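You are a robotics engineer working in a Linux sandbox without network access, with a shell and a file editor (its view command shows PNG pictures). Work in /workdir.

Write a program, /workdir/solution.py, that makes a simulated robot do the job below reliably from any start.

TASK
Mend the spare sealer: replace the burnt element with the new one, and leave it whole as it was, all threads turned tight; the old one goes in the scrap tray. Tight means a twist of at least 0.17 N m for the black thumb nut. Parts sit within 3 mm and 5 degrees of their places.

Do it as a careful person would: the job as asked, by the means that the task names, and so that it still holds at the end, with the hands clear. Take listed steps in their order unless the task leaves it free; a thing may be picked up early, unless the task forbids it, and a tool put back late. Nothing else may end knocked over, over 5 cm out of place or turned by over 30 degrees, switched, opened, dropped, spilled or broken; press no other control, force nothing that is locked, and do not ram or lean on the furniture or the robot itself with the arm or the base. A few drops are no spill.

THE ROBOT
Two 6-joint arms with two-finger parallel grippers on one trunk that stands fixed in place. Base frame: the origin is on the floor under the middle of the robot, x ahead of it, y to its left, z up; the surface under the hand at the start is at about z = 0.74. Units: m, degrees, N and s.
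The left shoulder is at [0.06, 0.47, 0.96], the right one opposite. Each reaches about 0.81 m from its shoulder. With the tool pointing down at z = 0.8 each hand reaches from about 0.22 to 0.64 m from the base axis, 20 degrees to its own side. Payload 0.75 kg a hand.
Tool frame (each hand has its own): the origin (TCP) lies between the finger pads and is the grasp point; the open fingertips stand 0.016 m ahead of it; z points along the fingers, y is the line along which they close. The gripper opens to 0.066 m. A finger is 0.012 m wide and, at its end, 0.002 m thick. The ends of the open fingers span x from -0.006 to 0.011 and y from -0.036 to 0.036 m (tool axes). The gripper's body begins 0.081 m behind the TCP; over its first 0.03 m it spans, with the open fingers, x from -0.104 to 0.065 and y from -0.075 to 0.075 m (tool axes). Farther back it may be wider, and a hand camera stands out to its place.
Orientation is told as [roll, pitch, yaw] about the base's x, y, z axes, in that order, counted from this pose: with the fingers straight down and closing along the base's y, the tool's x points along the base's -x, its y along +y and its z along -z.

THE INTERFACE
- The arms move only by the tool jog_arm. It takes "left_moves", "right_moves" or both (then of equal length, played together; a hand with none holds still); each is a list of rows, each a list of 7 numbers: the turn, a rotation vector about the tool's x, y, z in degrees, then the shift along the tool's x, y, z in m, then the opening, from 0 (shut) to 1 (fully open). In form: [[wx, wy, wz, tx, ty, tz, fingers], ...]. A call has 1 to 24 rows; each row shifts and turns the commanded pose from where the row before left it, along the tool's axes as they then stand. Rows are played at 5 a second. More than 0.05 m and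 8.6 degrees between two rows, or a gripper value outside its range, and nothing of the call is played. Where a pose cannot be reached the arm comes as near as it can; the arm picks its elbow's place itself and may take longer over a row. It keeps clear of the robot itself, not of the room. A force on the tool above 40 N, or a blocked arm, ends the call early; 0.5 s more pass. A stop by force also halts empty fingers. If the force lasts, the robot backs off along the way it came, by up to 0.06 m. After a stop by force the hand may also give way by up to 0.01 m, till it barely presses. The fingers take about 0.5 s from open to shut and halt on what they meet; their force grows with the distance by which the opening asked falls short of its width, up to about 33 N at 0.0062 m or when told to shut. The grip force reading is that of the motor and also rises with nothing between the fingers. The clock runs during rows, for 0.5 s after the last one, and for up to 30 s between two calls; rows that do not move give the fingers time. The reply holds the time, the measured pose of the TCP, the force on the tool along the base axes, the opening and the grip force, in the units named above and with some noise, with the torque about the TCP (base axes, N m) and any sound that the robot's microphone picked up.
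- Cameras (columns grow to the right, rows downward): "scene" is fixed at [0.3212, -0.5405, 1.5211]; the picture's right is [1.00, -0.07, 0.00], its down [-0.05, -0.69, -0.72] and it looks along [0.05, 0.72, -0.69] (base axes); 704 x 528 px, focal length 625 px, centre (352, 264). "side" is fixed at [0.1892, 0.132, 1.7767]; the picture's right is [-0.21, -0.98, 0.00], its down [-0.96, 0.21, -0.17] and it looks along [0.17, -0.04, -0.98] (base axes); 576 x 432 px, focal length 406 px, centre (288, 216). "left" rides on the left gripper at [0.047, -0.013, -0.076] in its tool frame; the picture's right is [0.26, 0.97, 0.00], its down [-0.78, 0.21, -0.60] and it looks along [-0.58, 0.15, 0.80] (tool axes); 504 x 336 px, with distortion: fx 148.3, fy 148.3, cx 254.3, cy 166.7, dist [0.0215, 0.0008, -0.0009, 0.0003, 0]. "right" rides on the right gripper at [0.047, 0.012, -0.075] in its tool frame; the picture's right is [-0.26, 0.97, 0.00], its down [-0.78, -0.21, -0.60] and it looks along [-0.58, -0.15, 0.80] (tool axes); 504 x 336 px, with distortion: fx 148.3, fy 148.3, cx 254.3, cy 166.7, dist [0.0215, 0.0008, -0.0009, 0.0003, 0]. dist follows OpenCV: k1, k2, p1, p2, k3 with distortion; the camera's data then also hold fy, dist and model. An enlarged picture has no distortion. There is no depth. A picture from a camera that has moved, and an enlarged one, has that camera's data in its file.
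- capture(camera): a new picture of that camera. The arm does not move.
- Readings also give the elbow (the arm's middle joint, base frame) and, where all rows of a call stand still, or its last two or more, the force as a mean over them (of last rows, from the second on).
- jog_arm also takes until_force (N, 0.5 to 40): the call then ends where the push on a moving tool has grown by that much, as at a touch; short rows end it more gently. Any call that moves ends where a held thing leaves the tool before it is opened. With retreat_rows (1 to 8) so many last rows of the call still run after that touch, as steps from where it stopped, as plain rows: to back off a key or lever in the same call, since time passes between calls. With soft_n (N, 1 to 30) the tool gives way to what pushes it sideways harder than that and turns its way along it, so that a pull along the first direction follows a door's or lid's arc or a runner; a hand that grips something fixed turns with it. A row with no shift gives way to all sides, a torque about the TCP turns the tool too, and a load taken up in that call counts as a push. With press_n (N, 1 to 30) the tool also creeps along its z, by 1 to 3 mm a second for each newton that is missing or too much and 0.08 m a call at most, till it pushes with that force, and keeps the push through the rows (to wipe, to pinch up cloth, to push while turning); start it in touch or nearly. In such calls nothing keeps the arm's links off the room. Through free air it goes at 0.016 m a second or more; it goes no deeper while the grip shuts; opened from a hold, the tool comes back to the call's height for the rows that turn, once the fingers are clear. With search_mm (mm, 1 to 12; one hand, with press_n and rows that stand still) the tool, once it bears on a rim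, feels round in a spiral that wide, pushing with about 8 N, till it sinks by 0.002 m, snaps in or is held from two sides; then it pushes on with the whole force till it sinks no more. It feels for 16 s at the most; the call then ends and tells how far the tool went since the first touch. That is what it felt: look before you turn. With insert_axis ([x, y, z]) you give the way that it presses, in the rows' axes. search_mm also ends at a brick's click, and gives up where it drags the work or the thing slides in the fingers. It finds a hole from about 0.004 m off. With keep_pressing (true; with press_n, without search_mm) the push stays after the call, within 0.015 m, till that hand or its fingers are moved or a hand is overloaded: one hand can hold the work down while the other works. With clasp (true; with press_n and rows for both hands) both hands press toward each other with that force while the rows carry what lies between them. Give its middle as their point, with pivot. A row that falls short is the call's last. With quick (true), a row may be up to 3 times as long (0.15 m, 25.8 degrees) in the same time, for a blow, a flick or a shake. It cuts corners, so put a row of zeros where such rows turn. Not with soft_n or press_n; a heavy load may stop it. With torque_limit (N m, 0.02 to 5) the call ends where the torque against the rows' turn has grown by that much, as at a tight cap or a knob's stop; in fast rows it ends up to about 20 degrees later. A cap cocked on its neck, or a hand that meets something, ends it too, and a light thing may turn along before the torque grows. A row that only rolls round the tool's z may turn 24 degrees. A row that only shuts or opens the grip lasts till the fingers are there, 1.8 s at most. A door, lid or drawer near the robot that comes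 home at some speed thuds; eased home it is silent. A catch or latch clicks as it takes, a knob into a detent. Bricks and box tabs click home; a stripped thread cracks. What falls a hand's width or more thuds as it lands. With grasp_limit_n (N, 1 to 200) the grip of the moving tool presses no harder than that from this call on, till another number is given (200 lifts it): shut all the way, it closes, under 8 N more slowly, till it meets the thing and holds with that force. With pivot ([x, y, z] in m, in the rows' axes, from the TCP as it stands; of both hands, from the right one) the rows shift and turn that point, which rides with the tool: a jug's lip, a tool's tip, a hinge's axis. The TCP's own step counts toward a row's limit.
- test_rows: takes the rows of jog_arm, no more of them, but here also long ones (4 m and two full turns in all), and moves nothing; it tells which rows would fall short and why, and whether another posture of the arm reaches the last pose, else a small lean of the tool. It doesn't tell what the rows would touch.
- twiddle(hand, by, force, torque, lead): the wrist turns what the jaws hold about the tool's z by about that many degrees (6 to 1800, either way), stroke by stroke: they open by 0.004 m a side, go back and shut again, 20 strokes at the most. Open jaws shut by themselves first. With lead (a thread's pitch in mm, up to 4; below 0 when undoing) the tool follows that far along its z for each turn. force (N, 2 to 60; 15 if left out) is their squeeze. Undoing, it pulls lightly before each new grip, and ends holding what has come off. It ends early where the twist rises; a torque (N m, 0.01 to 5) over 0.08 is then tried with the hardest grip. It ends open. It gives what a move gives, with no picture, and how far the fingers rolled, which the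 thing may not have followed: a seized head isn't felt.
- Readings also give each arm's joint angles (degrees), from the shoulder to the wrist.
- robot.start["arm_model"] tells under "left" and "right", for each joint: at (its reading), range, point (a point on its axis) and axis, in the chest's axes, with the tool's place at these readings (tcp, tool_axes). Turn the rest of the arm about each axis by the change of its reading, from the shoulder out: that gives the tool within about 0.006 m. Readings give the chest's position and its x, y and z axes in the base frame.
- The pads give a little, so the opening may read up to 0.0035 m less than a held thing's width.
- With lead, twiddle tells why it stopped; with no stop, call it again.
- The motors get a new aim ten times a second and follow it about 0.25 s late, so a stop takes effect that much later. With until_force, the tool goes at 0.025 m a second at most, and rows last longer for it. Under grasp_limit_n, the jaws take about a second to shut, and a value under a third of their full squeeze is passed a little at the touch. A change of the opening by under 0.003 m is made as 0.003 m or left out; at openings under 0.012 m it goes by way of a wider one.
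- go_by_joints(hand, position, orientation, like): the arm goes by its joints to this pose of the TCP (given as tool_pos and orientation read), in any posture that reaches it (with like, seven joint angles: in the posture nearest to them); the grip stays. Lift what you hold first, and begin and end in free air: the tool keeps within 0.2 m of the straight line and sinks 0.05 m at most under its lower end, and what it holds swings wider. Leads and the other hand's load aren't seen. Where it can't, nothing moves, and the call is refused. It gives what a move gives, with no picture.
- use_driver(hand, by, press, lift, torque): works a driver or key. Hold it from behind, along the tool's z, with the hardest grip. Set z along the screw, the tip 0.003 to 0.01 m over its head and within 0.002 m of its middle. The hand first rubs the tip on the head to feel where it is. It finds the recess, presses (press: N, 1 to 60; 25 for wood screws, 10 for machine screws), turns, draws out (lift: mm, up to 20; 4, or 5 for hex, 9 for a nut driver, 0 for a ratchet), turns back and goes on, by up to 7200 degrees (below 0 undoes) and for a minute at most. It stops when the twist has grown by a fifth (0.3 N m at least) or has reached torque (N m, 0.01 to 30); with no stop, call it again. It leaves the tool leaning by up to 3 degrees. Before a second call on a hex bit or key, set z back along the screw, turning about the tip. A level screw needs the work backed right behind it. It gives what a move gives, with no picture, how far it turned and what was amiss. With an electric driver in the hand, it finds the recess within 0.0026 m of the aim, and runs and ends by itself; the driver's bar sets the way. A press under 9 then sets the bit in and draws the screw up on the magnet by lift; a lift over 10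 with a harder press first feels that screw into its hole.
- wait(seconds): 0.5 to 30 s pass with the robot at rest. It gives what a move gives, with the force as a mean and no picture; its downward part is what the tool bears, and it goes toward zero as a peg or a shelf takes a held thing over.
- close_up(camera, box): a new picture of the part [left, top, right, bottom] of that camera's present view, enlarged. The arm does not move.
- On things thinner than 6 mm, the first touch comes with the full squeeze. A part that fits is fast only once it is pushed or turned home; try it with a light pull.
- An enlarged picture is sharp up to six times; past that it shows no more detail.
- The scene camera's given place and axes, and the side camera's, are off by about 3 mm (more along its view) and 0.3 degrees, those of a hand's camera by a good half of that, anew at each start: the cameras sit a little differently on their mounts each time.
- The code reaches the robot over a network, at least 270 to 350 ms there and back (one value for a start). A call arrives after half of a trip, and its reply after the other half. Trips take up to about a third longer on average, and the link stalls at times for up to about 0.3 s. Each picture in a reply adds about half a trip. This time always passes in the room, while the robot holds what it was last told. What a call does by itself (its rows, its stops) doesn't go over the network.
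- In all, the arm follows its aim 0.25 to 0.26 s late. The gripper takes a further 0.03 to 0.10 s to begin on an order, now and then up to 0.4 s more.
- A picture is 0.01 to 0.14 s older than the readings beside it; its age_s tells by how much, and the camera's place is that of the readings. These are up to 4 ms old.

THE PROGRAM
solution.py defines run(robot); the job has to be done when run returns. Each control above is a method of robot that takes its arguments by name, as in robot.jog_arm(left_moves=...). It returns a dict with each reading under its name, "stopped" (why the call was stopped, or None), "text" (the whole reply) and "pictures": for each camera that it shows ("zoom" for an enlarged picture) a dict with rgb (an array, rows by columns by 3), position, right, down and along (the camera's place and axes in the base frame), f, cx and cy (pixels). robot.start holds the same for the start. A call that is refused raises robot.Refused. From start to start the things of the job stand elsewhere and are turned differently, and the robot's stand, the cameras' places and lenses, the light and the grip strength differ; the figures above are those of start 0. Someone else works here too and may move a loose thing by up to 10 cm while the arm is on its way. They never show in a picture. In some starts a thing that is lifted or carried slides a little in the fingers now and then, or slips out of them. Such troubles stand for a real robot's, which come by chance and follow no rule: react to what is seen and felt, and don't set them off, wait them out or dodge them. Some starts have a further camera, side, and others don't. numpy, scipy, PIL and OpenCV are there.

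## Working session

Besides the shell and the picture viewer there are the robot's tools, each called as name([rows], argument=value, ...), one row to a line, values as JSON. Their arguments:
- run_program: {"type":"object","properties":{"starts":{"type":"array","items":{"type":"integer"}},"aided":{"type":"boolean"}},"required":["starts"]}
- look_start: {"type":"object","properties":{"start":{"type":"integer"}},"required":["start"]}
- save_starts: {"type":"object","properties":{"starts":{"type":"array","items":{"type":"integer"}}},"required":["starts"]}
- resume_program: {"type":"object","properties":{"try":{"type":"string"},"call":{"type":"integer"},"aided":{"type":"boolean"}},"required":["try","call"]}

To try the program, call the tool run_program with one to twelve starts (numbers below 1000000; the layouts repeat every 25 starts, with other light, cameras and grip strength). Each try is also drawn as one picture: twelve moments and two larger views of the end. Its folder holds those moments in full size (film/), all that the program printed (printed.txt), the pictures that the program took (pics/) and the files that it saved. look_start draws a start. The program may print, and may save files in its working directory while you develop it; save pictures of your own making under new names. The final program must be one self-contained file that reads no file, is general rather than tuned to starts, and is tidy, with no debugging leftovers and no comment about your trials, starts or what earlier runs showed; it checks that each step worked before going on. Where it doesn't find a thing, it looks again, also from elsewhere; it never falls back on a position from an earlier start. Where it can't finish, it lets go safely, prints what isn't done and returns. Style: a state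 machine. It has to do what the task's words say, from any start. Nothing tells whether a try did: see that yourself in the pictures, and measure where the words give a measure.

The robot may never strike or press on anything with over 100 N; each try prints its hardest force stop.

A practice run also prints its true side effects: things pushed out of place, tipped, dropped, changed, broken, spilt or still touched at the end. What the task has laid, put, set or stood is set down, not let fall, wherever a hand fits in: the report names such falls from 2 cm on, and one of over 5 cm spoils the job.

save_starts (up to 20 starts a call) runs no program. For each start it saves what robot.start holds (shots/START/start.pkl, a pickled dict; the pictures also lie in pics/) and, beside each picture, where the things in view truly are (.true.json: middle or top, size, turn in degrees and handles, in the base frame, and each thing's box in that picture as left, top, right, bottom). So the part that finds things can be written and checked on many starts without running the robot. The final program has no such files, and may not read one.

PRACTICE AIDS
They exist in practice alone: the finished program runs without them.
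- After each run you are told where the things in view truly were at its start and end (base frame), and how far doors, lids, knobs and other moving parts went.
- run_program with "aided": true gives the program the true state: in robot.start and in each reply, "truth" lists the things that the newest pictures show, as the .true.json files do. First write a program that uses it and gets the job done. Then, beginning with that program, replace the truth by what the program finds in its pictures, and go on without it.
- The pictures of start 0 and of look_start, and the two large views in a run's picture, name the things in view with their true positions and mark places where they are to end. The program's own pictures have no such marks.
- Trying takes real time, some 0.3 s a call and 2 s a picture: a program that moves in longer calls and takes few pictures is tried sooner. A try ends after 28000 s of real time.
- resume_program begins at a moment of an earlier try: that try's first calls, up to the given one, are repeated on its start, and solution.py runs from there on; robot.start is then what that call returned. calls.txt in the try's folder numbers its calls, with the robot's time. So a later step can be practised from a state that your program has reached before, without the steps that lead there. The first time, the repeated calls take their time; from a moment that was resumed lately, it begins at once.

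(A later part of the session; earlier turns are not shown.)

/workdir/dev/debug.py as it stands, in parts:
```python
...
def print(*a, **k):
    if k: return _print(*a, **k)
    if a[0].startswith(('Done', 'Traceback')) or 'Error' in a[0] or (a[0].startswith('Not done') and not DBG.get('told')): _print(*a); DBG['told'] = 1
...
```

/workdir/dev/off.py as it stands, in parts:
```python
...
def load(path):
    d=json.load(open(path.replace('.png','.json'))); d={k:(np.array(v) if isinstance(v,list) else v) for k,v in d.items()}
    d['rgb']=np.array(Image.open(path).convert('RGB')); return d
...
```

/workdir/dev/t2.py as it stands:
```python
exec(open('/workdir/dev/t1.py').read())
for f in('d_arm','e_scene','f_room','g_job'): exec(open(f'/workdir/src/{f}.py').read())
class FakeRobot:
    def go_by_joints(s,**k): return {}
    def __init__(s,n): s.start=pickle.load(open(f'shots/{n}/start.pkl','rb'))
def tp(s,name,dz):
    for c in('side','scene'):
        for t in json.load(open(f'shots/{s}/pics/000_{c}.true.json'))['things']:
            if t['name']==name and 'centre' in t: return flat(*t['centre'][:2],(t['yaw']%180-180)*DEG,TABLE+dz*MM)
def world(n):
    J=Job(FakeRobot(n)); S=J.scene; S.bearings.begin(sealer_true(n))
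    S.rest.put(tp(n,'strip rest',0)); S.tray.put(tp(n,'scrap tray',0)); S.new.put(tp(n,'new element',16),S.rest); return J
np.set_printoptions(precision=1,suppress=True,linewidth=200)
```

```bash
cd /workdir && cat mk.py; ls dev; cat dev/x2.py; cat dev/mock.py
```

```text
#!/usr/bin/env python
"""mk.py [run call] [extra.py] [stop=..]: build the debug solution, optionally resuming from a snapshot"""
import sys,glob,pickle,base64,os
src=''.join(open(f).read() for f in sorted(glob.glob('/workdir/src/*.py')))
a=sys.argv[1:]
if a[:1]==['final']: open('/workdir/solution.py','w').write(src); sys.exit()
src+=open('/workdir/dev/debug.py').read()
if a and a[0].startswith('runs/'):
    d=pickle.load(open(f'{a[0]}/snap{int(a[1]):04d}.pkl','rb')); st=a[0]+'/start.pkl'
    if not os.path.exists(st): st=sorted(glob.glob('runs/*_'+a[0].split('_')[-1]+'/start.pkl'))[-1]
    d.update(pickle.load(open(st,'rb')))
    src+=f"\nSNAP_N={int(a[1])}\nSNAP={base64.b64encode(pickle.dumps(d))!r}\n"; a=a[2:]
for x in a:
    src+=f"\nDBG['{x.split('=')[0]}']={x.split('=')[1]}\n" if '=' in x else '\n'+open(x).read()
open('/workdir/solution.py','w').write(src); compile(src,'s','exec')
ba.py
base.py
cal.py
debug.py
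e1.py
e10.py
e11.py
e12.py
e2.py
e3.py
e4.py
e5.py
e6.py
e7.py
e8.py
e9.py
ed.py
kin.py
l.py
mock.py
off.py
ov.py
p.py
replay.py
snap.py
t1.py
t2.py
t3.py
tr.sh
vis.py
x2.py
def tighten(self):
    nut = self.tasks[0][0]
    lean, yaws = self.prepare_turning(nut, -1)
    def one(tag, force):
        rose = self.stroke(nut, lean, yaws, force, -3); a = self.arm
        say('tighten', tag, force, f'z {nut.local[2, 3] / MM:.2f} rose {rose:.1f} roll {a.reading("wrist_torque") @ a.pose[:3, 2]:.3f}', a.reading('wrist_torque'), a.reading('contact_force'), a.reading('grasp_force'), f'{a.width:.1f}', 'lag', (a.aim - a.joints) / DEG)
        self.swing_back(nut, lean, yaws)
    say('lean', lean / DEG, np.ptp(yaws) / DEG, self.arm.hand)
    for turns in np.arange(1, 7.0 * 2 * np.pi / np.ptp(yaws)) * np.ptp(yaws) / (2 * np.pi): one(f'{turns:.2f}', 8)
    for force in (5, 8, 11, 15, 20, 26, 200): one('end', force)
    self.rise()
    self.tight.append(nut)
Job.tighten = tighten; wrap('tighten')
"""Offline smoke test: ideal arms, oracle vision. mock.py seed... ; seeds <12 are the saved layouts; env EV=move|slip"""
exec(open('/workdir/dev/t2.py').read())
import traceback, io, contextlib
say=lambda *a:0
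BASE=pickle.load(open('shots/0/start.pkl','rb'))
def layout(n,rng):
    if n<12: return sealer_true(n),tp(n,'strip rest',0),tp(n,'scrap tray',0)
    S=flat(rng.uniform(.43,.49),rng.choice([-1,1])*rng.uniform(.03,.13),rng.uniform(-106,-72)*DEG)
    return S,flat(*apply(S,(rng.uniform(-.06,.065),-rng.uniform(.122,.152),0))[:2],heading(S)+rng.uniform(-12,12)*DEG),flat(*apply(S,(rng.uniform(-.025,.025),rng.uniform(.102,.12),0))[:2],heading(S)+rng.uniform(-7,7)*DEG)
class Mock:
    class Refused(Exception): pass
    def __init__(s,n,ev):
        s.rng=rng=np.random.default_rng(n); s.start=dict(BASE); s.t=0; s.n=0; s.ev=ev; s.notes=[]
        S,R,T=layout(n,rng); s.true={'sealer':S,'strip rest':R,'scrap tray':T,'new element':R@shift(0,-.044,.016),'cover':S@shift(z=.0575),'burnt element':S@shift(z=.06),'front nut':S@shift(.1,0,.0665),'rear nut':S@shift(-.1,0,.0665)}
        s.turns={'front nut':0.,'rear nut':0.}; s.ch={h:Chain(BASE,h) for h in HANDS}; s.q={h:np.array(BASE[h+'_joint angles'])[s.ch[h].used]*DEG for h in HANDS}
        s.cmd={h:s.ch[h].pose(s.q[h]) for h in HANDS}; s.w={h:66. for h in HANDS}; s.held={h:None for h in HANDS}; s.tq={h:0 for h in HANDS}; s.force=200; s.when=rng.integers(0,8); s.after=rng.integers(1,30); s.carried=0
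    def goto(s,h,T):
        c=s.ch[h]; q,ok=c.solve(T,s.q[h]); ok=ok and (q>c.range[:,0]-.05).all() and (q<c.range[:,1]+.05).all(); s.cmd[h]=T
        if ok: sag,play=c.trail(q-c.trail(q)[0]); s.q[h]=np.clip(s.q[h],q-sag-play,q-sag+play)
        return ok
    def reply(s,stopped=None,text=''):
        s.n+=1; r=dict(stopped=stopped,text=text,time_s=s.t)
        if s.n>4000: raise RuntimeError('endless')
        for h in HANDS:
            T=s.ch[h].pose(s.q[h]); a=np.zeros(7); a[s.ch[h].used]=s.q[h]/DEG
            r.update({h+'_tool_pos':T[:3,3],h+'_orientation':Rotation.from_matrix(T[:3,:3]*(-1,1,-1)).as_euler('xyz',degrees=True),h+'_joint angles':a,h+'_grip_width':s.w[h]*MM,h+'_grasp_force':min(33,s.force),h+'_wrist_torque':np.array([0,0,s.tq[h]]),h+'_contact_force':np.zeros(3)})
        return r
    def go_by_joints(s,hand,position,orientation,like): s.goto(hand,read_pose(position,orientation)); return s.reply()
    def wait(s,seconds): return s.reply()
    def drop(s,h):
        name=s.held[h][0]; s.held[h]=None; T=s.true[name]; P=apply(inv(s.true['sealer']),T[:3,3])/MM; nut='nut' in name
        if name in s.turns: return
        if abs(P[1])<2 and abs(abs(P[0])-100*nut)<2:
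            s.true[name]=s.true['sealer']@shift(np.sign(P[0])*.1*nut,0,.0713 if nut else .0575 if name=='cover' else .06)
            if nut: s.turns[name]=6.
            return
        z=0
        for k,box,zz in(('sealer',BODY,48),('strip rest',REST,5 if nut else 16),('scrap tray',TRAY,4)):
            Q=apply(inv(s.true[k]),T[:3,3])[:2]/MM
            if (Q>box[0][:2]).all() and (Q<box[1][:2]).all(): z=zz
        if z==48 and abs(P[1])<18: T=shift(*s.true['sealer'][:3,1]*(np.sign(P[1])*18-P[1])*MM)@T
        s.true[name]=flat(*T[:2,3],heading(T),TABLE+z*MM)
    def jog_arm(s,left_moves=None,right_moves=None,**k):
        h='left' if left_moves else 'right'; rows=left_moves or right_moves; s.force=k.get('grasp_limit_n',s.force); s.t+=.5; assert len(rows)<=24
        for r in rows: assert np.linalg.norm(r[3:6])<=.05 and np.linalg.norm(r[:3])<=8.6,r
        for r in rows:
            A=s.ch[h].pose(s.q[h]); s.t+=.2
            if not s.goto(h,s.cmd[h]@twist(np.r_[r[3:6],np.array(r[:3])*DEG])): return s.reply(text='out of reach')
            T=s.ch[h].pose(s.q[h]); op=r[6]*66
            if s.held[h] and op>s.w[h]+1: s.drop(h)
            if s.held[h]:
                name,L=s.held[h]
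                if name in s.turns:
                    s.turns[name]+=untwist(T@inv(A))[5]/2/np.pi; s.tq[h]=.15+(s.turns[name]<=0)*.02*min(33,s.force); s.turns[name]=max(0,s.turns[name]); s.true[name][2,3]=TABLE+(66.5+.8*min(6,s.turns[name]))*MM
                    up=(T@L)[2,3]-s.true[name][2,3]
                    if s.turns[name]>6 and up>.001: del s.turns[name]
                    else: s.q[h]=s.ch[h].solve(shift(z=-up)@T,s.q[h])[0]
                else:
                    s.true[name]=T@L; s.carried+=(8-len(s.job.tasks)==s.when)
                    if s.ev=='slip' and s.carried==s.after: s.ev=None; s.drop(h); s.w[h]=0; s.notes.append(f'slip {name} {apply(inv(s.true["sealer"]),s.true[name][:3,3])/MM}'); return s.reply('the held thing left the tool')
                continue
            s.w[h]=op
            for p in s.job.scene.parts:
                L=inv(T)@s.true[p.name]; P=apply(inv(L),(.004,0,.013))/MM
                if op<2*p.box[1,1] and abs(P[0])<p.box[1,0] and abs(P[1])<8 and -9<P[2]<p.box[1,2]: s.held[h]=p.name,L; s.w[h]=2*p.box[1,1]-.7; break
        return s.reply()
    def disturb(s):
        if s.ev=='move' and 8-len(s.job.tasks)==s.when and not s.job.missing and not s.job.uncalibrated:
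            s.ev=None; part,goal=s.job.tasks[0]; name=os.environ.get('WHAT') or (goal.name if s.job.scene.mounted(part) else s.rng.choice([part.name,'strip rest'])); th={t.name:t for t in [s.job.scene.sealer,s.job.scene.rest,s.job.scene.tray]+s.job.scene.parts}
            group=[name]+[p.name for p in s.job.scene.parts if p.holder is th[name]]
            for _ in range(300):
                a=s.rng.uniform(0,7); D=shift(*s.rng.uniform(.03,.1)*np.array([np.cos(a),np.sin(a)]),TABLE-s.true[name][2,3])
                W=np.vstack([apply(D@s.true[g],th[g].wire) for g in group])
                if W[:,0].min()>.2 and W[:,0].max()<.66 and all(box_distance(apply(inv(s.true[o]),W)*(1,1,0),[t.box*(1,1,0)])>.008 for o,t in th.items() if o not in group):
                    for g in group: s.true[g]=D@s.true[g]
                    s.notes.append(f'moved {name} to {s.true[name][:2,3]/MM}'); return
class V:
    def __init__(s,pose): s.pose=pose; s.clear=np.zeros(1)
    def hide(s,*a): pass
    def shows(s,p): P=apply(inv(s.pose),p); return P[2]>.02 and abs(P[0])<1.7*P[2] and abs(P[1])<1.13*P[2]
def oracle(thing,views,near):
    T=M.true[thing.name]
    if views and not any(views[0].shows(p) for p in apply(T,thing.corners)): return None
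    return flat(*T[:2,3],heading(near),T[2,3]) if thing.is_nut else T if T[:3,0]@near[:3,0]>0 else T@spin(np.pi*EZ)
def mfit(self,thing,views,guesses,prior,least=0):
    T=oracle(thing,views,guesses[0]) if guesses else None; thing.seen=T is not None and min(gap(T,g) for g in guesses)<.008; return T if thing.seen else None
def msight(self,arm,views,model,guess=None):
    model(np.array([0,-.1,.2])); T=M.true['sealer']
    if gap(T,self.sealer.pose if guess is None else guess)>.01: return False
    self.begin(T); return True
def mcand(self,thing,views,near,span,turns):
    T=oracle(thing,views,near); return [T] if T is not None and np.abs(T-near)[:2,3].max()<span else []
_fs=Scene.fit_stand; Scene.fit_stand=lambda s,t,v,g=None:_fs(s,t,v,g or [t.pose])
Scene.fit,Bearings.sight,Scene.candidates,Scene.fixed_views=mfit,msight,mcand,lambda s:[]
Arm.look=lambda s,points=():M.disturb() or [V(s.pose@s.mount)]; Arm.fit_mount=lambda s:True
if __name__=='__main__':
  for n in [k for a in sys.argv[1:] for k in (range(*map(int,a.split(':'))) if ':' in a else [int(a)])]:
    M=Mock(n,os.environ.get('EV')); t=time.time(); out=io.StringIO(); lay=' '.join(f'{M.true[k][:2,3]/MM}{heading(M.true[k])/DEG:.0f}' for k in('sealer','strip rest','scrap tray'))
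    with contextlib.redirect_stdout(out):
        try: M.job=Job(M); M.job.run()
        except Exception: print(traceback.format_exc()[-900:])
    L=out.getvalue().split('\n'); ok=any(l.startswith('Done') for l in L); L=[l for l in dict.fromkeys(L) if l and not l.startswith(('Done','Not done'))]
    if not ok or not os.environ.get('Q'): print(n,'OK' if ok else 'FAIL '+lay,f'{M.t:.0f}s cpu {time.time()-t:.0f}',*M.notes,'|',' | '.join(L),flush=True)
```

```bash
cd /workdir && cat dev/debug.py; cat dev/ed.py; grep -h "^tighten\|^lean" runs/020_start0/dbg.txt | cut -c1-170 | head -70
```

```text
# ---- development hooks
import pickle, time, os
np.set_printoptions(precision=2, suppress=True, linewidth=170)
DBG = dict(n=0, k=0, log=[], fits=[])
DBG['f'] = open('dbg.txt', 'w', buffering=1)
def say(*a): print(f"[{DBG['n']}]", *a, file=DBG['f'])
def truth(name): return [t for t in DBG.get('truth', []) if name in t['name']]
_call = Link.call
def call(self, control, **k):
    r = _call(self, control, **k); DBG['n'] += 1
    if r.get('truth') and r.get('pictures'): DBG['truth'] = r['truth']
    DBG['log'].append((DBG['n'], control, k, {a: b for a, b in r.items() if a not in ('pictures', 'text', 'truth')}))
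    if r.get('stopped') or 'out of reach' in r['text'] or 'sound' in r['text']: say('  !!', r.get('stopped'), [l for l in r['text'].split('\n') if not l.startswith(('left_', 'right_', 'chest', 'time_s')) and 'joints allow' not in l])
    return r
Link.call = call
_picture = Link.picture
def picture(self, camera, box):
    v = _picture(self, camera, box); v.n = DBG['n']; v.camera = camera; v.told = v.pose.copy(); return v
Link.picture = picture
def overlay(v, T, E, img=None):
    img = (255 * (v.rgb / 255.) ** .75).astype(np.uint8) if img is None else img
    e, uv, n, ok = match(v, T, E, 2)
    p = v.pixels(apply(T, e[:, :3])); good = ok & (np.abs(((p - uv) * n).sum(1)) < 1)
    for a, m, g in zip(p, n, good):
        t = np.array([-m[1], m[0]]) * 1.2
        cv2.line(img, tuple(((a - t) * 16).astype(int).tolist()), tuple(((a + t) * 16).astype(int).tolist()), (0, 255, 0) if g else (255, 0, 255), 1, cv2.LINE_AA, 4)
    return img
_fit = Fit.__init__
def fit_init(self, views, T, model, prior, *a, **k):
    _fit(self, views, T, model, prior, *a, **k); DBG['k'] += 1
    name = getattr(model, '__name__', 'm')
    self.dbg = (views, model, name); DBG['last'] = self
def save_fit(self, tag):
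    views, model, name = self.dbg; name = tag
    DBG['fits'].append(dict(name=name, n=[v.n for v in views], T=self.T, share=self.share, hits=self.hits, pose=views[0].pose.copy(), clear=[cv2.imencode('.png', v.clear)[1] for v in views]))
    E = model(inv(self.T)[:3, 3]); im = np.hstack([cv2.resize(overlay(v, self.T, E), (504, 332)) for v in views])
    cv2.putText(im, f"{views[0].n} {name} {self.share:.2f} {self.hits:.0f}", (4, 14), 0, 0.5, (255, 255, 0), 1)
    cv2.imwrite(f"fit{views[0].n:04d}_{tag.split()[0]}.jpg", im[..., ::-1], [1, 88])
Fit.__init__ = fit_init
def mmdeg(x): return np.r_[x[:3] / MM, x[3:] / DEG]
_sight = Bearings.sight
def sight(self, arm, views, model, guess=None):
    before = inv(self.sealer.pose) @ arm.pose
    ok = _sight(self, arm, views, model, guess); f = DBG['last']; after = inv(self.sealer.pose) @ arm.pose
    save_fit(f, 'sealer'); say('  sight', arm.hand, ok, f'{f.share:.2f} {f.hits:.0f} corr', r1((after[:3, 3] - before[:3, 3]) / MM), r1(untwist(after @ inv(before))[3:] / DEG), 'S', r1(self.x[24:] / [MM, MM, DEG]))
    return ok
Bearings.sight = sight
DBG['joints'] = []
_follow = Arm.follow
def follow(self, path, opening=None, hold=1, free=True):
    _follow(self, path, opening, hold, False); q = self.joints
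    DBG['joints'].append((self.hand, free, q, self.chain.solve(self.command, q)[0], self.way.copy(), self.aim.copy()))
    if free: self.learn()
    A, B = self.pose_at(q), self.pose_at(path[-1])
    if DBG.get('moves'): say('  move', self.hand, len(path), 'miss', (apply(A, (0, 0, .012)) - apply(B, (0, 0, .012))) / MM, untwist(A @ inv(B))[3:] / DEG, 'q', (q / DEG).round())
Arm.follow = follow
def dump(): pickle.dump((DBG['log'], DBG['fits'], DBG['joints']), open('log.pkl', 'wb'))

def r1(x): return '(' + ' '.join(f'{v:.1f}' for v in x) + ')'
_sfit = Scene.fit
def sfit(self, thing, views, guesses, prior, *a):
    made = []; init = Fit.__init__
    def spy(f, *a, **k): init(f, *a, **k); made.append(f)
    Fit.__init__ = spy
    try: out = _sfit(self, thing, views, guesses, prior, *a)
    finally: Fit.__init__ = init
    if not made: say('  see', thing.name, 'no guesses'); return out
    f = max(made, key=lambda f: f.hits * f.share); save_fit(f, thing.name); P = views[0].pose @ f.T
    say('  see', thing.name, 'held' if isinstance(thing.holder, Arm) else '', out is not None, f'{f.share:.2f} {f.hits:.0f} n{made.index(f)}/{len(made)} moved', r1(mmdeg(untwist(inv(guesses[0]) @ P))), 'sd', r1(mmdeg(np.sqrt(np.diag(f.cov)))[:3]), 'onS', r1((inv(self.sealer.pose) @ P)[:3, 3] / MM))
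    return out
Scene.fit = sfit
_stand = Scene.fit_stand
def fit_stand(self, stand, views, guesses=None):
    T = stand.pose; _stand(self, stand, views, guesses); f = DBG['last']; d = mmdeg(untwist(inv(T) @ stand.pose))
    if not guesses and (np.abs(d).max() > 2.5 or DBG.get('target') is stand):
        save_fit(f, stand.name); say('  track', stand.name, stand.seen, f'{f.share:.2f} {f.hits:.0f} moved', r1(d[[0, 1, 5]]), 'onS', r1((inv(self.sealer.pose) @ stand.pose)[:2, 3] / MM))
Scene.fit_stand = fit_stand
_watch = Scene.watch
def watch(self, arm, thing, *a): DBG['target'] = thing; return _watch(self, arm, thing, *a)
Scene.watch = watch
_print = print
def print(*a, **k):
    if k: return _print(*a, **k)
    if a[0].startswith(('Done', 'Traceback')) or 'Error' in a[0] or (a[0].startswith('Not done') and not DBG.get('told')): _print(*a); DBG['told'] = 1
def brief(): return '; '.join(f"{t['name'].split()[-1] if 'element' not in t['name'] else t['name'][:3]} {r1(np.array(t['centre']) / MM)} {t.get('yaw')} {t.get('tilt')}" for t in DBG.get('truth', []) if 'centre' in t and any(k in t['name'] for k in ('nut', 'cover', 'element')))
def snapshot(job):
    s = job.scene; T = [s.sealer, s.rest, s.tray] + s.parts; H = [None] + job.arms + T
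    return dict(x=s.bearings.x, P=s.bearings.P, seen=s.bearings.seen_at, things=[(H.index(t.holder), t.local) for t in T], tasks=[(H.index(a), H.index(b)) for a, b in job.tasks], tight=[H.index(t) for t in job.tight], arm=job.arms.index(job.arm),
                arms=[dict(mount=a.mount, told_mount=a.told_mount, error=a.error, opening=a.opening, bias=a.bias, aim=a.aim, way=a.way, command=a.command, load=H.index(a.load)) for a in job.arms], missing=[H.index(t) for t in job.missing])
def wrap(name):
    f = getattr(Job, name)
    def g(self):
        say('STATE', name, [(p.name, g.name) for p, g in self.tasks[:1]], f"t={self.link.state['time_s']:.0f}")
        if self.surveyed and not self.uncalibrated: pickle.dump(snapshot(self), open(f"snap{DBG['n']:04d}.pkl", 'wb'))
        if name == DBG.get('stop') or len(self.tasks) == DBG.get('stop'): raise KeyboardInterrupt
        try: f(self)
        except Trouble as e: say('TROUBLE', e); raise
        finally:
            if DBG.get('truth'): say('  truth', brief())
    g.__name__ = name; setattr(Job, name, g)
for name in 'survey calibrate search undo take set_down fit tighten back_off finish'.split():
    if hasattr(Job, name): wrap(name)
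def run(robot):
    import traceback
    try:
        if 'SNAP' in globals():
            import base64
            d = pickle.loads(base64.b64decode(SNAP)); DBG['n'] = SNAP_N
            robot.start['arm_model'] = d['arm_model']; keep = Arm.anchor; Arm.anchor = lambda self: None
            robot.start['pictures'] = {**{k: dict(v, rgb=np.zeros(v['rgb'], np.uint8)) for k, v in d['pictures'].items()}}
            job = Job(robot); Arm.anchor = keep; s = job.scene; T = [s.sealer, s.rest, s.tray] + s.parts; H = [None] + job.arms + T
            s.bearings.x, s.bearings.P, s.bearings.seen_at = d['x'], d['P'], d['seen']
            for t, (h, l) in zip(T, d['things']): t.holder, t.local = H[h], l
            for a, v in zip(job.arms, d['arms']): a.__dict__.update(v); a.load = H[v['load']]
            job.tasks = [(H[a], H[b]) for a, b in d['tasks']] if 'tasks' in d else job.tasks[len(job.tasks) - d['left']:]; job.tight = [H[i] for i in d.get('tight', [])]; job.arm = job.arms[d['arm']]; job.surveyed, job.uncalibrated, job.missing = True, [], [H[i] for i in d['missing']]
        else:
            pickle.dump(dict(arm_model=robot.start['arm_model'], pictures={k: dict(v, rgb=v['rgb'].shape) for k, v in robot.start['pictures'].items()}), open('start.pkl', 'wb'))
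            job = Job(robot)
        (EXPERIMENT if 'EXPERIMENT' in globals() else Job.run)(job)
    except KeyboardInterrupt: pass
    except Exception: say(traceback.format_exc()); print(traceback.format_exc()[-400:])
    finally: dump(); say('END')
class Ed:
    def __init__(s,p): s.p=p; s.s=open(p).read()
    def __enter__(s): return s
    def __exit__(s,e,*a):
        if e is None: open(s.p,'w').write(s.s)
    def rep(s,a,b): assert s.s.count(a)==1,(a,s.s.count(a)); s.s=s.s.replace(a,b)
    def cut(s,a,b,new): assert s.s.count(a)==1,(a,s.s.count(a)); i=s.s.index(a); j=s.s.index(b,i); s.s=s.s[:i]+new+s.s[j:]
A,B,C,D,E,F,G=['/workdir/src/'+f+'.py' for f in 'a_head b_vision c_shapes d_arm e_scene f_room g_job'.split()]
```

```bash
cd /workdir && head -c 1500 runs/020_start0/calls.txt; echo; grep -n "tighten" runs/020_start0/dbg.txt | cut -c1-190 | head -70; ls runs/020_start0 | head -80; nproc; df -h . | tail -1
```

```text
1 0.9 s go_by_joints
2 1.9 s go_by_joints
3 4.7 s jog_arm
4 8.7 s jog_arm
5 9.0 s close_up
6 9.4 s close_up
7 15.8 s jog_arm
8 17.0 s jog_arm
9 18.3 s wait
10 18.5 s close_up
11 21.1 s jog_arm
12 22.4 s wait
13 22.7 s close_up
14 23.1 s close_up
15 28.0 s jog_arm
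16 33.3 s jog_arm
17 34.5 s jog_arm
18 35.8 s wait
19 36.0 s close_up
20 37.6 s jog_arm
21 38.9 s wait
22 39.2 s close_up
23 39.6 s close_up
24 40.1 s close_up
25 40.6 s close_up
26 41.1 s close_up
27 43.3 s jog_arm
28 43.6 s close_up
29 44.1 s close_up
30 44.8 s close_up
31 45.4 s close_up
32 45.9 s close_up
33 46.3 s close_up
34 53.7 s jog_arm
35 59.4 s jog_arm
36 60.4 s jog_arm
37 60.7 s close_up
38 61.1 s close_up
39 62.8 s jog_arm
40 63.3 s close_up
41 63.7 s close_up
42 69.6 s jog_arm
43 70.8 s jog_arm
44 71.1 s close_up
45 71.5 s close_up
46 72.9 s jog_arm
47 74.1 s jog_arm
48 75.8 s jog_arm
49 76.1 s close_up
50 76.5 s close_up
51 78.0 s jog_arm
52 83.6 s jog_arm
53 84.6 s jog_arm
54 86.2 s jog_arm
55 91.8 s jog_arm
56 92.8 s jog_arm
57 93.1 s close_up
58 93.5 s close_up
59 95.0 s jog_arm
60 100.6 s jog_arm
61 101.6 s jog_arm
62 103.6 s jog_arm
63 109.2 s jog_arm
64 110.3 s jog_arm
65 110.5 s close_up
66 111.0 s close_up
67 112.5 s jog_arm
68 113.7 s jog_arm
69 119.3 s jog_arm
70 120.3 s jog_arm
71 122.5 s jog_arm
72 128.1 s jog_arm
73 129.1 s jog_arm
74 129.4 s close_up
75 129.8 s close_up
76 131.3 s jog_arm
77 132.5 s jog_arm
78 138.1 s jog_arm
79 139.1 s jog_arm
80 141.2 s jog_arm
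81 146.8 s jog_arm
82 147
204:[605] STATE tighten [('rear nut', 'sealer')] t=995
214:[621] tighten 0.33 8 z 72.89 rose -0.9 roll -0.188 [0.11 0.16 0.31] [ 5.4 -8.2  0.7] 6.6 24.4 lag [ 0.02  0.31 -0.18 -0.21 -0.01  0.2 ]
217:[627] tighten 0.66 8 z 73.03 rose -0.9 roll -0.204 [0.14 0.14 0.34] [ 5.9 -7.4 -2.7] 5.9 24.6 lag [-0.11  0.18 -0.04  0.13 -0.41 -0.31]
220:[636] tighten 0.99 8 z 72.89 rose -1.1 roll -0.194 [0.14 0.11 0.32] [ 3.4 -6.4 -1.1] 6.3 23.8 lag [ 0.08  0.54  0.05 -0.17 -0.45  0.08]
223:[643] tighten 1.32 8 z 71.97 rose -0.3 roll -0.043 [0.16 0.01 0.13] [ 7.5 -9.6 -5. ] 6.0 23.9 lag [ 0.12  0.05 -0.01  0.1  -0.1   0.04]
226:[650] tighten 1.65 8 z 71.42 rose -0.9 roll -0.139 [0.11 0.14 0.25] [ 6.5 -9.1  0.4] 8.3 24.4 lag [ 0.11  0.28 -0.02 -0.14 -0.19  0.19]
229:[656] tighten 1.98 8 z 71.81 rose -0.5 roll -0.178 [0.03 0.12 0.25] [ 7.4 -9.3 -4.6] 6.6 24.4 lag [-0.05 -0.18  0.02 -0.01 -0.24 -0.24]
232:[662] tighten 2.31 8 z 71.48 rose -1.1 roll -0.158 [0.11 0.13 0.27] [ 6.3 -7.2 -1.9] 8.9 23.4 lag [ 0.    0.25  0.14 -0.01 -0.63 -0.18]
235:[668] tighten 2.64 8 z 71.48 rose -0.7 roll -0.184 [0.12 0.11 0.3 ] [ 6.9 -7.3 -2. ] 5.5 24.2 lag [-0.09  0.2   0.    0.25 -0.4  -0.61]
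238:[674] tighten 2.97 8 z 70.89 rose -0.4 roll -0.145 [0.11 0.11 0.25] [ 5.6 -7.  -0.2] 7.4 24.5 lag [-0.01  0.46 -0.08  0.05 -0.38 -0.15]
241:[680] tighten 3.30 8 z 70.45 rose -0.9 roll -0.166 [0.07 0.1  0.25] [ 7.5 -9.  -2.5] 5.6 24.2 lag [ 0.04  0.17 -0.13 -0.02  0.   -0.15]
244:[686] tighten 3.63 8 z 70.09 rose -0.9 roll -0.184 [0.12 0.19 0.32] [ 4.6 -7.9 -1.3] 9.3 23.4 lag [-0.03  0.3  -0.06 -0.   -0.26 -0.03]
247:[692] tighten 3.96 8 z 69.93 rose -0.5 roll -0.108 [0.1  0.14 0.21] [ 6.  -8.1 -3. ] 6.1 24.3 lag [-0.01  0.1  -0.17  0.15 -0.05 -0.36]
250:[698] tighten 4.29 8 z 69.44 rose -1.5 roll -0.188 [0.12 0.1  0.3 ] [ 2.5 -6.2 -1.7] 6.6 24.5 lag [-0.16  0.27  0.11 -0.28 -0.65  0.18]
253:[704] tighten 4.62 8 z 69.53 rose -0.8 roll -0.156 [0.07 0.1  0.24] [ 6.4 -8.7 -3.7] 5.9 23.9 lag [ 0.02  0.25 -0.11  0.18 -0.21 -0.25]
256:[711] tighten 4.95 8 z 68.88 rose -1.0 roll -0.170 [0.15 0.05 0.28] [ 4.3 -6.7 -0.7] 4.9 23.6 lag [-0.02  0.29  0.13 -0.4  -0.59  0.39]
259:[717] tighten 5.28 8 z 68.51 rose -0.9 roll -0.147 [0.07 0.14 0.24] [ 7.6 -8.6 -3.4] 7.9 24.2 lag [-0.07  0.26 -0.06  0.13 -0.34 -0.19]
262:[723] tighten 5.61 8 z 68.88 rose -0.9 roll -0.205 [0.11 0.12 0.32] [ 5.3 -8.1 -2.5] 8.2 24.5 lag [ 0.02  0.07  0.3  -0.27 -0.69  0.24]
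265:[729] tighten 5.94 8 z 68.57 rose -0.5 roll -0.186 [0.12 0.11 0.3 ] [ 5.1 -7.5 -2.9] 8.8 23.8 lag [ 0.01  0.18  0.25 -0.41 -0.68  0.25]
268:[735] tighten 6.27 8 z 68.40 rose -1.3 roll -0.298 [0.01 0.09 0.37] [ 6.  -7.7  0. ] 5.8 23.6 lag [-0.07  0.37 -0.12 -0.1  -0.25 -0.19]
271:[741] tighten 6.60 8 z 68.15 rose -1.9 roll -0.294 [0.1  0.1  0.41] [ 3.8 -8.3 -2. ] 6.0 23.6 lag [-0.13  0.22  0.07 -0.42 -0.48 -0.02]
274:[747] tighten 6.93 8 z 68.49 rose -1.7 roll -0.179 [ 0.09 -0.03  0.24] [ 2.3 -4.9 -1.7] 5.7 23.6 lag [-0.39  0.18  0.03 -0.29 -0.71 -0.1 ]
277:[753] tighten end 5 z 68.06 rose -3.3 roll -0.250 [0.05 0.08 0.33] [ 3.5 -7.9  0.3] 3.6 23.6 lag [-0.13  0.17 -0.01 -0.6  -0.36  0.39]
280:[759] tighten end 8 z 68.06 rose -0.4 roll -0.137 [0.11 0.   0.21] [ 4.5 -8.3 -0.7] 6.1 23.5 lag [-0.38  0.39 -0.3  -0.14 -0.29 -0.16]
283:[765] tighten end 11 z 67.79 rose -0.8 roll -0.179 [0.07 0.12 0.27] [ 6.6 -8.1 -3.5] 9.2 23.6 lag [-0.09  0.18  0.07 -0.25 -0.46  0.06]
286:[771] tighten end 15 z 68.24 rose -1.2 roll -0.289 [0.07 0.1  0.39] [ 5.3 -7.7 -1.5] 14.7 24.0 lag [-0.07  0.26  0.05 -0.53 -0.46  0.12]
289:[777] tighten end 20 z 67.92 rose -1.4 roll -0.239 [ 0.12 -0.04  0.32] [ 5. -8. -3.] 18.6 24.1 lag [-0.04  0.28 -0.05 -0.35 -0.3  -0.02]
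292:[783] tighten end 26 z 67.74 rose -1.3 roll -0.555 [-0.08  0.09  0.62] [ 5.8 -8.6 -1.1] 24.6 23.6 lag [-0.06  0.23  0.16 -0.32 -0.63 -0.67]
295:[789] tighten end 200 z 68.16 rose -0.5 roll -0.531 [-0.07  0.1   0.6 ] [ 7.  -8.5 -3.3] 32.8 22.9 lag [-0.05  0.22  0.13 -0.16 -0.58 -0.86]
318:[825] STATE tighten [('front nut', 'sealer')] t=1438
329:[842] tighten 0.45 8 z 71.16 rose -0.1 roll -0.189 [ 0.04 -0.03  0.2 ] [-16.2  13.4   2.6] 9.3 23.5 lag [-0.02  0.37 -0.49 -0.04  0.32 -0.04]
332:[851] tighten 0.90 8 z 70.66 rose -1.1 roll -0.140 [-0.13 -0.03  0.19] [-16.9  15.6   4.6] 7.0 23.5 lag [-0.16 -0.01  0.73 -0.42 -0.62 -0.14]
335:[859] tighten 1.35 8 z 70.35 rose 0.4 roll -0.123 [-0.01 -0.06  0.15] [-18.2  15.7   4.7] 9.4 24.4 lag [ 0.02  0.33 -0.27 -0.05  0.1   0.02]
338:[867] tighten 1.81 8 z 69.95 rose 0.0 roll -0.189 [0.24 0.34 0.05] [ 7.2 -6.   8.8] 9.0 23.5 lag [ 0.11 -0.45  1.62 -0.03 -1.32 -0.17]
341:[876] tighten 2.26 8 z 69.96 rose -1.0 roll -0.145 [-0.1   0.03  0.17] [-16.3  16.2   5.8] 6.1 24.4 lag [-0.02  0.64 -0.4  -0.2   0.08  0.12]
344:[884] tighten 2.71 8 z 69.26 rose -0.3 roll -0.085 [ 0.01 -0.15  0.13] [-17.1  15.7   4.6] 5.4 24.1 lag [ 0.05  0.12  0.33 -0.06 -0.32  0.11]
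347:[892] tighten 3.16 8 z 69.03 rose 0.1 roll -0.124 [-0.13 -0.03  0.17] [-16.4  16.3   4. ] 7.6 24.3 lag [-0.02  0.36 -0.1   0.17 -0.04 -0.1 ]
350:[900] tighten 3.61 8 z 68.90 rose -0.6 roll -0.137 [ 0.06 -0.03  0.14] [-17.2  14.7   2.9] 4.9 24.0 lag [ 0.05  0.48 -0.43 -0.03  0.21  0.15]
353:[908] tighten 4.06 8 z 68.33 rose -0.2 roll -0.102 [-0.13  0.07  0.12] [-12.8  13.5   4.1] 7.8 24.3 lag [ 0.08  0.37 -0.   -0.01 -0.13 -0.13]
356:[916] tighten 4.51 8 z 67.91 rose 0.6 roll -0.121 [-0.14 -0.1   0.19] [-16.1  15.4   0.2] 8.9 23.8 lag [ 0.07  0.2  -0.37 -0.04  0.41  0.24]
359:[924] tighten 4.97 8 z 67.57 rose 0.4 roll -0.118 [-0.09 -0.12  0.18] [-16.4  16.2   2.2] 7.6 24.4 lag [ 0.02 -0.19  0.7   0.1  -0.52 -0.06]
362:[932] tighten 5.42 8 z 67.30 rose -0.2 roll -0.132 [-0.16 -0.01  0.18] [-17.2  16.3   2.8] 8.8 23.6 lag [ 0.04  0.52 -0.49  0.19  0.26  0.02]
365:[940] tighten 5.87 8 z 66.97 rose 0.3 roll -0.112 [-0.18 -0.03  0.17] [-17.3  16.9   1.1] 6.6 24.5 lag [ 0.11 -0.52  1.17  0.11 -0.77 -0.3 ]
368:[948] tighten 6.32 8 z 66.31 rose -0.4 roll -0.253 [0.08 0.18 0.2 ] [-9.8 10.1  2.2] 7.8 24.5 lag [-0.2   0.2  -0.08 -0.08  0.14 -0.4 ]
371:[956] tighten 6.77 8 z 66.33 rose -1.5 roll -0.200 [-0.13 -0.02  0.25] [-16.5  13.7   2.2] 8.1 24.5 lag [-0.37 -0.32  1.04 -0.15 -0.53 -0.56]
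374:[964] tighten end 5 z 66.37 rose -1.8 roll -0.150 [0.2  0.15 0.07] [ 9.1 -9.6  6.3] 5.6 24.8 lag [-0.11 -0.65  1.5  -0.05 -0.96 -0.28]
377:[972] tighten end 8 z 66.06 rose 2.3 roll -0.120 [ 0.02 -0.1   0.15] [-10.9   9.8   2.5] 5.4 23.6 lag [-0.35 -0.42  0.93 -0.05 -0.46 -0.11]
385:[982] STATE tighten [('front nut', 'sealer')] t=1775
394:[988] STATE tighten [('front nut', 'sealer')] t=1784
405:[1007] tighten 0.42 8 z 66.30 rose -0.4 roll -0.185 [-0.05  0.08  0.19] [-17.9  14.5   2.5] 6.7 24.2 lag [-0.44  0.55 -0.61 -0.37  0.66 -0.03]
408:[1015] tighten 0.83 8 z 66.73 rose -1.0 roll -0.182 [-0.1   0.02  0.23] [-17.4  14.1   3. ] 7.3 24.3 lag [-0.06  0.73 -1.02 -0.34  0.79  0.14]
411:[1023] tighten 1.25 8 z 66.51 rose -0.3 roll -0.171 [-0.07  0.04  0.2 ] [-16.1  12.8   3. ] 7.4 24.3 lag [-0.31  0.27 -0.06 -0.48  0.18  0.21]
418:[1032] STATE tighten [('front nut', 'sealer')] t=1862
428:[1050] tighten 0.42 8 z 66.41 rose 0.6 roll -0.167 [-0.08 -0.12  0.23] [-17.1  16.1   1.8] 6.4 24.4 lag [-0.1  -0.11  0.33  0.07 -0.17 -0.08]
431:[1058] tighten 0.83 8 z 66.91 rose -1.4 roll -0.102 [ 0.   -0.1   0.14] [-17.1  17.1   2.7] 7.6 24.3 lag [ 0.04  0.54 -0.7  -0.22  0.55  0.2 ]
434:[1066] tighten 1.25 8 z 66.98 rose 0.4 roll -0.108 [-0.06 -0.14  0.17] [-17.1  16.2   0.2] 8.5 24.3 lag [-0.09  0.13 -0.34 -0.06  0.35 -0.13]
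438:[1074] tighten 1.67 8 z 67.27 rose -1.5 roll -0.184 [-0.01 -0.04  0.21] [-9.8  6.9  1. ] 6.6 24.4 lag [-0.22  0.5  -0.71  0.08  0.76  0.28]
441:[1083] tighten 2.08 8 z 67.30 rose 0.8 roll -0.194 [-0.09 -0.05  0.24] [-16.2  15.6   0.9] 7.6 24.3 lag [-0.07  0.04  0.04 -0.16  0.17  0.26]
444:[1091] tighten 2.50 8 z 67.55 rose -0.4 roll -0.122 [-0.05 -0.13  0.18] [-16.3  15.1   1.8] 7.1 24.4 lag [-0.14 -0.13  0.42 -0.13  0.05 -0.08]
447:[1099] tighten 2.92 8 z 67.45 rose -0.1 roll -0.149 [-0.05 -0.07  0.19] [-15.7  15.7   0.9] 7.6 24.3 lag [ 0.05  0.53 -0.8  -0.04  0.65  0.08]
450:[1108] tighten 3.33 8 z 67.44 rose 0.0 roll -0.189 [-0.1  -0.06  0.24] [-16.1  14.4   1.2] 8.5 24.3 lag [ 0.2   0.25 -0.43 -0.07  0.38  0.28]
453:[1116] tighten 3.75 8 z 66.97 rose -1.4 roll -0.187 [-0.01 -0.06  0.22] [-18.   15.1   2. ] 8.0 24.2 lag [-0.33  0.11  0.13 -0.25  0.12 -0.14]
456:[1124] tighten 4.17 8 z 66.92 rose -0.8 roll -0.171 [0.08 0.15 0.12] [-9.8  8.8  1.3] 8.9 24.3 lag [ 0.07  0.14 -0.18 -0.08  0.27 -0.07]
459:[1132] tighten 4.58 8 z 66.97 rose -1.2 roll -0.175 [-0.06 -0.07  0.22] [-16.5  15.2   2.2] 8.3 24.4 lag [ 0.01  0.5  -0.69 -0.06  0.53 -0.08]
462:[1140] tighten 5.00 8 z 66.96 rose -1.2 roll -0.182 [ 0.04 -0.08  0.21] [-16.6  16.    2.3] 7.5 24.4 lag [-0.19 -0.22  0.75 -0.06 -0.35 -0.03]
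465:[1148] tighten 5.42 8 z 67.16 rose 2.5 roll -0.194 [0.17 0.14 0.13] [-3.   2.9  1.2] 7.3 24.4 lag [-0.04  0.05  0.03 -0.06  0.16 -0.12]
468:[1156] tighten 5.83 8 z 67.30 rose 0.3 roll -0.176 [ 0.01 -0.08  0.21] [-17.2  14.5   2.3] 8.0 24.4 lag [ 0.07 -0.25  0.84 -0.06 -0.59 -0.09]
471:[1164] tighten 6.25 8 z 67.49 rose 0.5 roll -0.195 [-0.09 -0.08  0.25] [-16.8  15.9   0.4] 8.3 24.4 lag [ 0.09  0.16 -0.37  0.03  0.43  0.17]
474:[1172] tighten 6.67 8 z 67.43 rose 0.2 roll -0.152 [ 0.04 -0.15  0.2 ] [-15.8  13.7   2. ] 9.3 24.3 lag [ 0.1   0.39 -0.8  -0.07  0.69  0.35]
477:[1180] tighten end 5 z 67.09 rose -1.6 roll -0.117 [-0.05 -0.05  0.15] [-16.1  12.9   0.6] 5.9 24.5 lag [-0.14  0.3  -0.35 -0.23  0.52  0.13]
calls.txt
dbg.txt
film
film.png
fit0356_burnt.jpg
fit0356_scrap.jpg
fit0356_sealer.jpg
fit0356_strip.jpg
fit0361_burnt.jpg
fit0361_sealer.jpg
fit0370_burnt.jpg
fit0370_scrap.jpg
fit0370_sealer.jpg
fit0375_burnt.jpg
fit0375_scrap.jpg
fit0375_sealer.jpg
fit0382_burnt.jpg
fit0382_sealer.jpg
fit0386_new.jpg
fit0386_sealer.jpg
fit0391_new.jpg
fit0391_sealer.jpg
fit0401_new.jpg
fit0401_sealer.jpg
fit0405_new.jpg
fit0405_sealer.jpg
fit0412_new.jpg
fit0412_sealer.jpg
fit0415_new.jpg
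fit0415_sealer.jpg
fit0419_new.jpg
fit0419_sealer.jpg
fit0422_sealer.jpg
fit0424_sealer.jpg
fit0426_new.jpg
fit0426_sealer.jpg
fit0429_sealer.jpg
fit0431_sealer.jpg
fit0433_new.jpg
fit0433_sealer.jpg
fit0433_strip.jpg
fit0437_new.jpg
fit0437_sealer.jpg
fit0437_strip.jpg
fit0443_new.jpg
fit0443_sealer.jpg
fit0446_new.jpg
fit0446_sealer.jpg
fit0451_new.jpg
fit0451_sealer.jpg
fit0460_new.jpg
fit0460_sealer.jpg
fit0464_new.jpg
fit0464_sealer.jpg
fit0468_new.jpg
fit0468_sealer.jpg
fit0471_new.jpg
fit0471_sealer.jpg
fit0475_new.jpg
fit0475_sealer.jpg
fit0479_new.jpg
fit0479_sealer.jpg
fit0482_new.jpg
fit0482_sealer.jpg
fit0485_new.jpg
fit0485_sealer.jpg
fit0489_new.jpg
fit0489_sealer.jpg
fit0494_cover.jpg
fit0494_sealer.jpg
fit0499_cover.jpg
fit0499_sealer.jpg
fit0508_cover.jpg
fit0508_sealer.jpg
fit0511_sealer.jpg
fit0513_sealer.jpg
fit0515_cover.jpg
fit0515_sealer.jpg
fit0518_sealer.jpg
fit0520_sealer.jpg
2
/dev/vda        252G  1.9G   80G   3% /
```

```bash
cd /workdir && ls runs/020_start0 | grep -v "^fit\|^snap"; cat runs/020_start0/printed.txt | head; ls runs/020_start0/snap*; grep -n "STATE\|TROUBLE\|!!" runs/020_start0/dbg.txt | cut -c1-220; python - <<'E'
import json,glob
f=sorted(glob.glob('shots/0/pics/*.true.json'))
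print(f)
print(json.dumps(json.load(open(f[-1])))[:3000])
E
```

```text
calls.txt
dbg.txt
film
film.png
log.pkl
pics
printed.txt
solution.py
Done: the new element is in, the cover is on, both nuts are tight and the old element is in the tray.
runs/020_start0/snap0354.pkl
runs/020_start0/snap0368.pkl
runs/020_start0/snap0383.pkl
runs/020_start0/snap0399.pkl
runs/020_start0/snap0416.pkl
runs/020_start0/snap0417.pkl
runs/020_start0/snap0420.pkl
runs/020_start0/snap0421.pkl
runs/020_start0/snap0424.pkl
runs/020_start0/snap0427.pkl
runs/020_start0/snap0428.pkl
runs/020_start0/snap0431.pkl
runs/020_start0/snap0444.pkl
runs/020_start0/snap0458.pkl
runs/020_start0/snap0472.pkl
runs/020_start0/snap0473.pkl
runs/020_start0/snap0491.pkl
runs/020_start0/snap0506.pkl
runs/020_start0/snap0509.pkl
runs/020_start0/snap0510.pkl
runs/020_start0/snap0513.pkl
runs/020_start0/snap0516.pkl
runs/020_start0/snap0517.pkl
runs/020_start0/snap0520.pkl
runs/020_start0/snap0523.pkl
runs/020_start0/snap0524.pkl
runs/020_start0/snap0527.pkl
runs/020_start0/snap0541.pkl
runs/020_start0/snap0555.pkl
runs/020_start0/snap0574.pkl
runs/020_start0/snap0586.pkl
runs/020_start0/snap0605.pkl
runs/020_start0/snap0792.pkl
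runs/020_start0/snap0806.pkl
runs/020_start0/snap0825.pkl
runs/020_start0/snap0980.pkl
runs/020_start0/snap0982.pkl
runs/020_start0/snap0985.pkl
runs/020_start0/snap0987.pkl
runs/020_start0/snap0988.pkl
runs/020_start0/snap1030.pkl
runs/020_start0/snap1032.pkl
runs/020_start0/snap1208.pkl
runs/020_start0/snap1210.pkl
runs/020_start0/snap1213.pkl
runs/020_start0/snap1215.pkl
runs/020_start0/snap1216.pkl
runs/020_start0/snap1222.pkl
runs/020_start0/snap1224.pkl
runs/020_start0/snap1237.pkl
runs/020_start0/snap1401.pkl
1:[354] STATE take [('burnt element', 'scrap tray')] t=679
9:[368] STATE set_down [('burnt element', 'scrap tray')] t=696
19:[383] STATE take [('new element', 'sealer')] t=715
25:[399] STATE fit [('new element', 'sealer')] t=740
36:[416] TROUBLE the new element did not go onto its studs
38:[416] STATE back_off [('new element', 'sealer')] t=758
40:[417] STATE fit [('new element', 'sealer')] t=761
43:[420] TROUBLE the sealer is not where it was
45:[420] STATE back_off [('new element', 'sealer')] t=763
47:[421] STATE search [('new element', 'sealer')] t=765
53:[424] STATE fit [('new element', 'sealer')] t=770
56:[427] TROUBLE the sealer is not where it was
58:[427] STATE back_off [('new element', 'sealer')] t=774
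60:[428] STATE search [('new element', 'strip rest')] t=776
66:[431] STATE set_down [('new element', 'strip rest')] t=780
76:[444] STATE take [('new element', 'sealer')] t=798
82:[458] STATE fit [('new element', 'sealer')] t=816
93:[472] TROUBLE the new element did not go onto its studs
95:[472] STATE back_off [('new element', 'sealer')] t=831
97:[473] STATE fit [('new element', 'sealer')] t=834
112:[491] STATE take [('cover', 'sealer')] t=851
118:[506] STATE fit [('cover', 'sealer')] t=875
121:[509] TROUBLE the sealer is not where it was
123:[509] STATE back_off [('cover', 'sealer')] t=877
125:[510] STATE search [('cover', 'sealer')] t=880
129:[513] STATE fit [('cover', 'sealer')] t=884
132:[516] TROUBLE the sealer is not where it was
134:[516] STATE back_off [('cover', 'sealer')] t=888
136:[517] STATE search [('cover', 'sealer')] t=890
141:[520] STATE fit [('cover', 'sealer')] t=894
144:[523] TROUBLE the sealer is not where it was
146:[523] STATE back_off [('cover', 'sealer')] t=898
148:[524] STATE search [('cover', 'strip rest')] t=901
152:[527] STATE set_down [('cover', 'strip rest')] t=905
162:[541] STATE take [('cover', 'sealer')] t=922
168:[555] STATE fit [('cover', 'sealer')] t=940
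183:[574] STATE take [('rear nut', 'sealer')] t=958
189:[586] STATE fit [('rear nut', 'sealer')] t=977
204:[605] STATE tighten [('rear nut', 'sealer')] t=995
297:[792] STATE take [('front nut', 'sealer')] t=1398
303:[806] STATE fit [('front nut', 'sealer')] t=1418
318:[825] STATE tighten [('front nut', 'sealer')] t=1438
380:[979]   !! stopped in row 17 (left hand): the held thing left the tool; the commanded pose is now the measured one ['stopped in row 17 (left hand): the held thing left the tool; the commanded pose is now the measured
381:[980] TROUBLE the left hand was stopped: stopped in row 17 (left hand): the held thing left the tool; the commanded pose is now the measured one
383:[980] STATE back_off [('front nut', 'sealer')] t=1772
385:[982] STATE tighten [('front nut', 'sealer')] t=1775
387:[985] TROUBLE the sealer is not where it was
389:[985] STATE back_off [('front nut', 'sealer')] t=1780
391:[987] STATE search [('front nut', 'sealer')] t=1784
394:[988] STATE tighten [('front nut', 'sealer')] t=1784
414:[1030] TROUBLE the fingers did not close on the front nut
416:[1030] STATE back_off [('front nut', 'sealer')] t=1858
418:[1032] STATE tighten [('front nut', 'sealer')] t=1862
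486:[1207]   !! stopped in row 18 (left hand): the held thing left the tool; the commanded pose is now the measured one ['stopped in row 18 (left hand): the held thing left the tool; the commanded pose is now the measure
487:[1208] TROUBLE the left hand was stopped: stopped in row 18 (left hand): the held thing left the tool; the commanded pose is now the measured one
489:[1208] STATE back_off [('front nut', 'sealer')] t=2226
491:[1210] STATE tighten [('front nut', 'sealer')] t=2229
493:[1213] TROUBLE the sealer is not where it was
495:[1213] STATE back_off [('front nut', 'sealer')] t=2233
497:[1215] STATE search [('front nut', 'sealer')] t=2237
500:[1216] STATE tighten [('front nut', 'sealer')] t=2237
505:[1222] TROUBLE the front nut is not where it was
507:[1222] STATE back_off [('front nut', 'sealer')] t=2243
509:[1224] STATE search [('front nut', 'sealer')] t=2246
526:[1237] STATE tighten [('front nut', 'sealer')] t=2254
610:[1401] STATE finish [] t=2645
['shots/0/pics/000_left.true.json', 'shots/0/pics/000_right.true.json', 'shots/0/pics/000_scene.true.json', 'shots/0/pics/000_side.true.json']
{"time_s": 0.0, "things": [{"name": "spare sealer", "centre": [0.456, 0.127, 0.796], "size": [0.3, 0.072, 0.112], "yaw": -93.0, "tilt": 0, "foot_top_z": [0.74, 0.852], "box": [204, 160, 329, 207]}, {"name": "new element", "centre": [0.263, 0.07, 0.758], "size": [0.218, 0.014, 0.005], "yaw": -90.0, "tilt": 0, "foot_top_z": [0.756, 0.761], "box": [264, 240, 350, 265]}, {"name": "jaw cover", "centre": [0.454, 0.102, 0.802], "size": [0.218, 0.02, 0.009], "yaw": -93.0, "tilt": 0, "foot_top_z": [0.797, 0.807], "box": [240, 169, 322, 188]}, {"name": "black thumb nut", "centre": [0.461, 0.202, 0.814], "size": [0.025, 0.024, 0.014], "yaw": -93.0, "tilt": 0, "foot_top_z": [0.807, 0.821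], "box": [232, 178, 243, 188]}, {"name": "black thumb nut", "centre": [0.448, 0.002, 0.814], "size": [0.025, 0.024, 0.014], "yaw": -93.0, "tilt": 0, "foot_top_z": [0.807, 0.821], "box": [313, 166, 324, 176]}, {"name": "scrap tray", "top": [0.568, 0.077, 0.744], "size": [0.264, 0.069], "yaw": -90.0}, {"name": "spare sealer arm", "centre": [0.468, 0.327, 0.985], "handles": [[0.471, 0.379, 1.059]], "moves": "turns", "axis": [-1.0, 0.06, 0.0], "pivot": [0.464, 0.261, 0.84], "now": 115.0, "shut_open": [0.0, 115.0], "box": [107, 148, 216, 186]}, {"name": "strip rest", "centre": [0.307, 0.07, 0.748], "size": [0.14, 0.12, 0.016], "yaw": -90.0, "tilt": 0, "foot_top_z": [0.74, 0.756], "box": [271, 208, 335, 265]}, {"name": "folded red t-shirt", "centre": [0.448, -0.2, 0.771], "size": [0.215, 0.244, 0.021], "yaw": -88.0, "tilt": 0, "foot_top_z": [0.761, 0.781], "box": [346, 114, 435, 208]}, {"name": "folded grey t-shirt", "centre": [0.445, -0.196, 0.75], "size": [0.215, 0.244, 0.021], "yaw": -91.0, "tilt": 0, "foot_top_z": [0.738, 0.762], "box": [345, 140, 422, 211]}, {"name": "scrap tray", "centre": [0.568, 0.077, 0.753], "size": [0.27, 0.075, 0.026], "yaw": -90.0, "tilt": 0, "foot_top_z": [0.74, 0.766], "box": [226, 116, 332, 165]}, {"name": "sealer leaflet", "centre": [0.755, 0.056, 0.873], "size": [0.42, 0.193, 0.265], "yaw": -82.0, "tilt": 0, "foot_top_z": [0.74, 1.005], "box": [165, 0, 357, 132]}, {"name": "yellow t-shirt", "centre": [0.37, -0.44, 0.77], "corners": [[0.361, -0.546, 0.752], [0.483, -0.475, 0.746], [0.37, -0.34, 0.749], [0.276, -0.345, 0.755]], "top_z": 0.828, "own_corners": [[0.292, -0.42, 0.742], [0.359, -0.468, 0.744], [0.359, -0.526, 0.741], [0.314, -0.351, 0.741]], "lies_open": 0.17, "neck": [0.469, -0.464, 0.749], "box": [453, 130, 531, 214]}]}
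```

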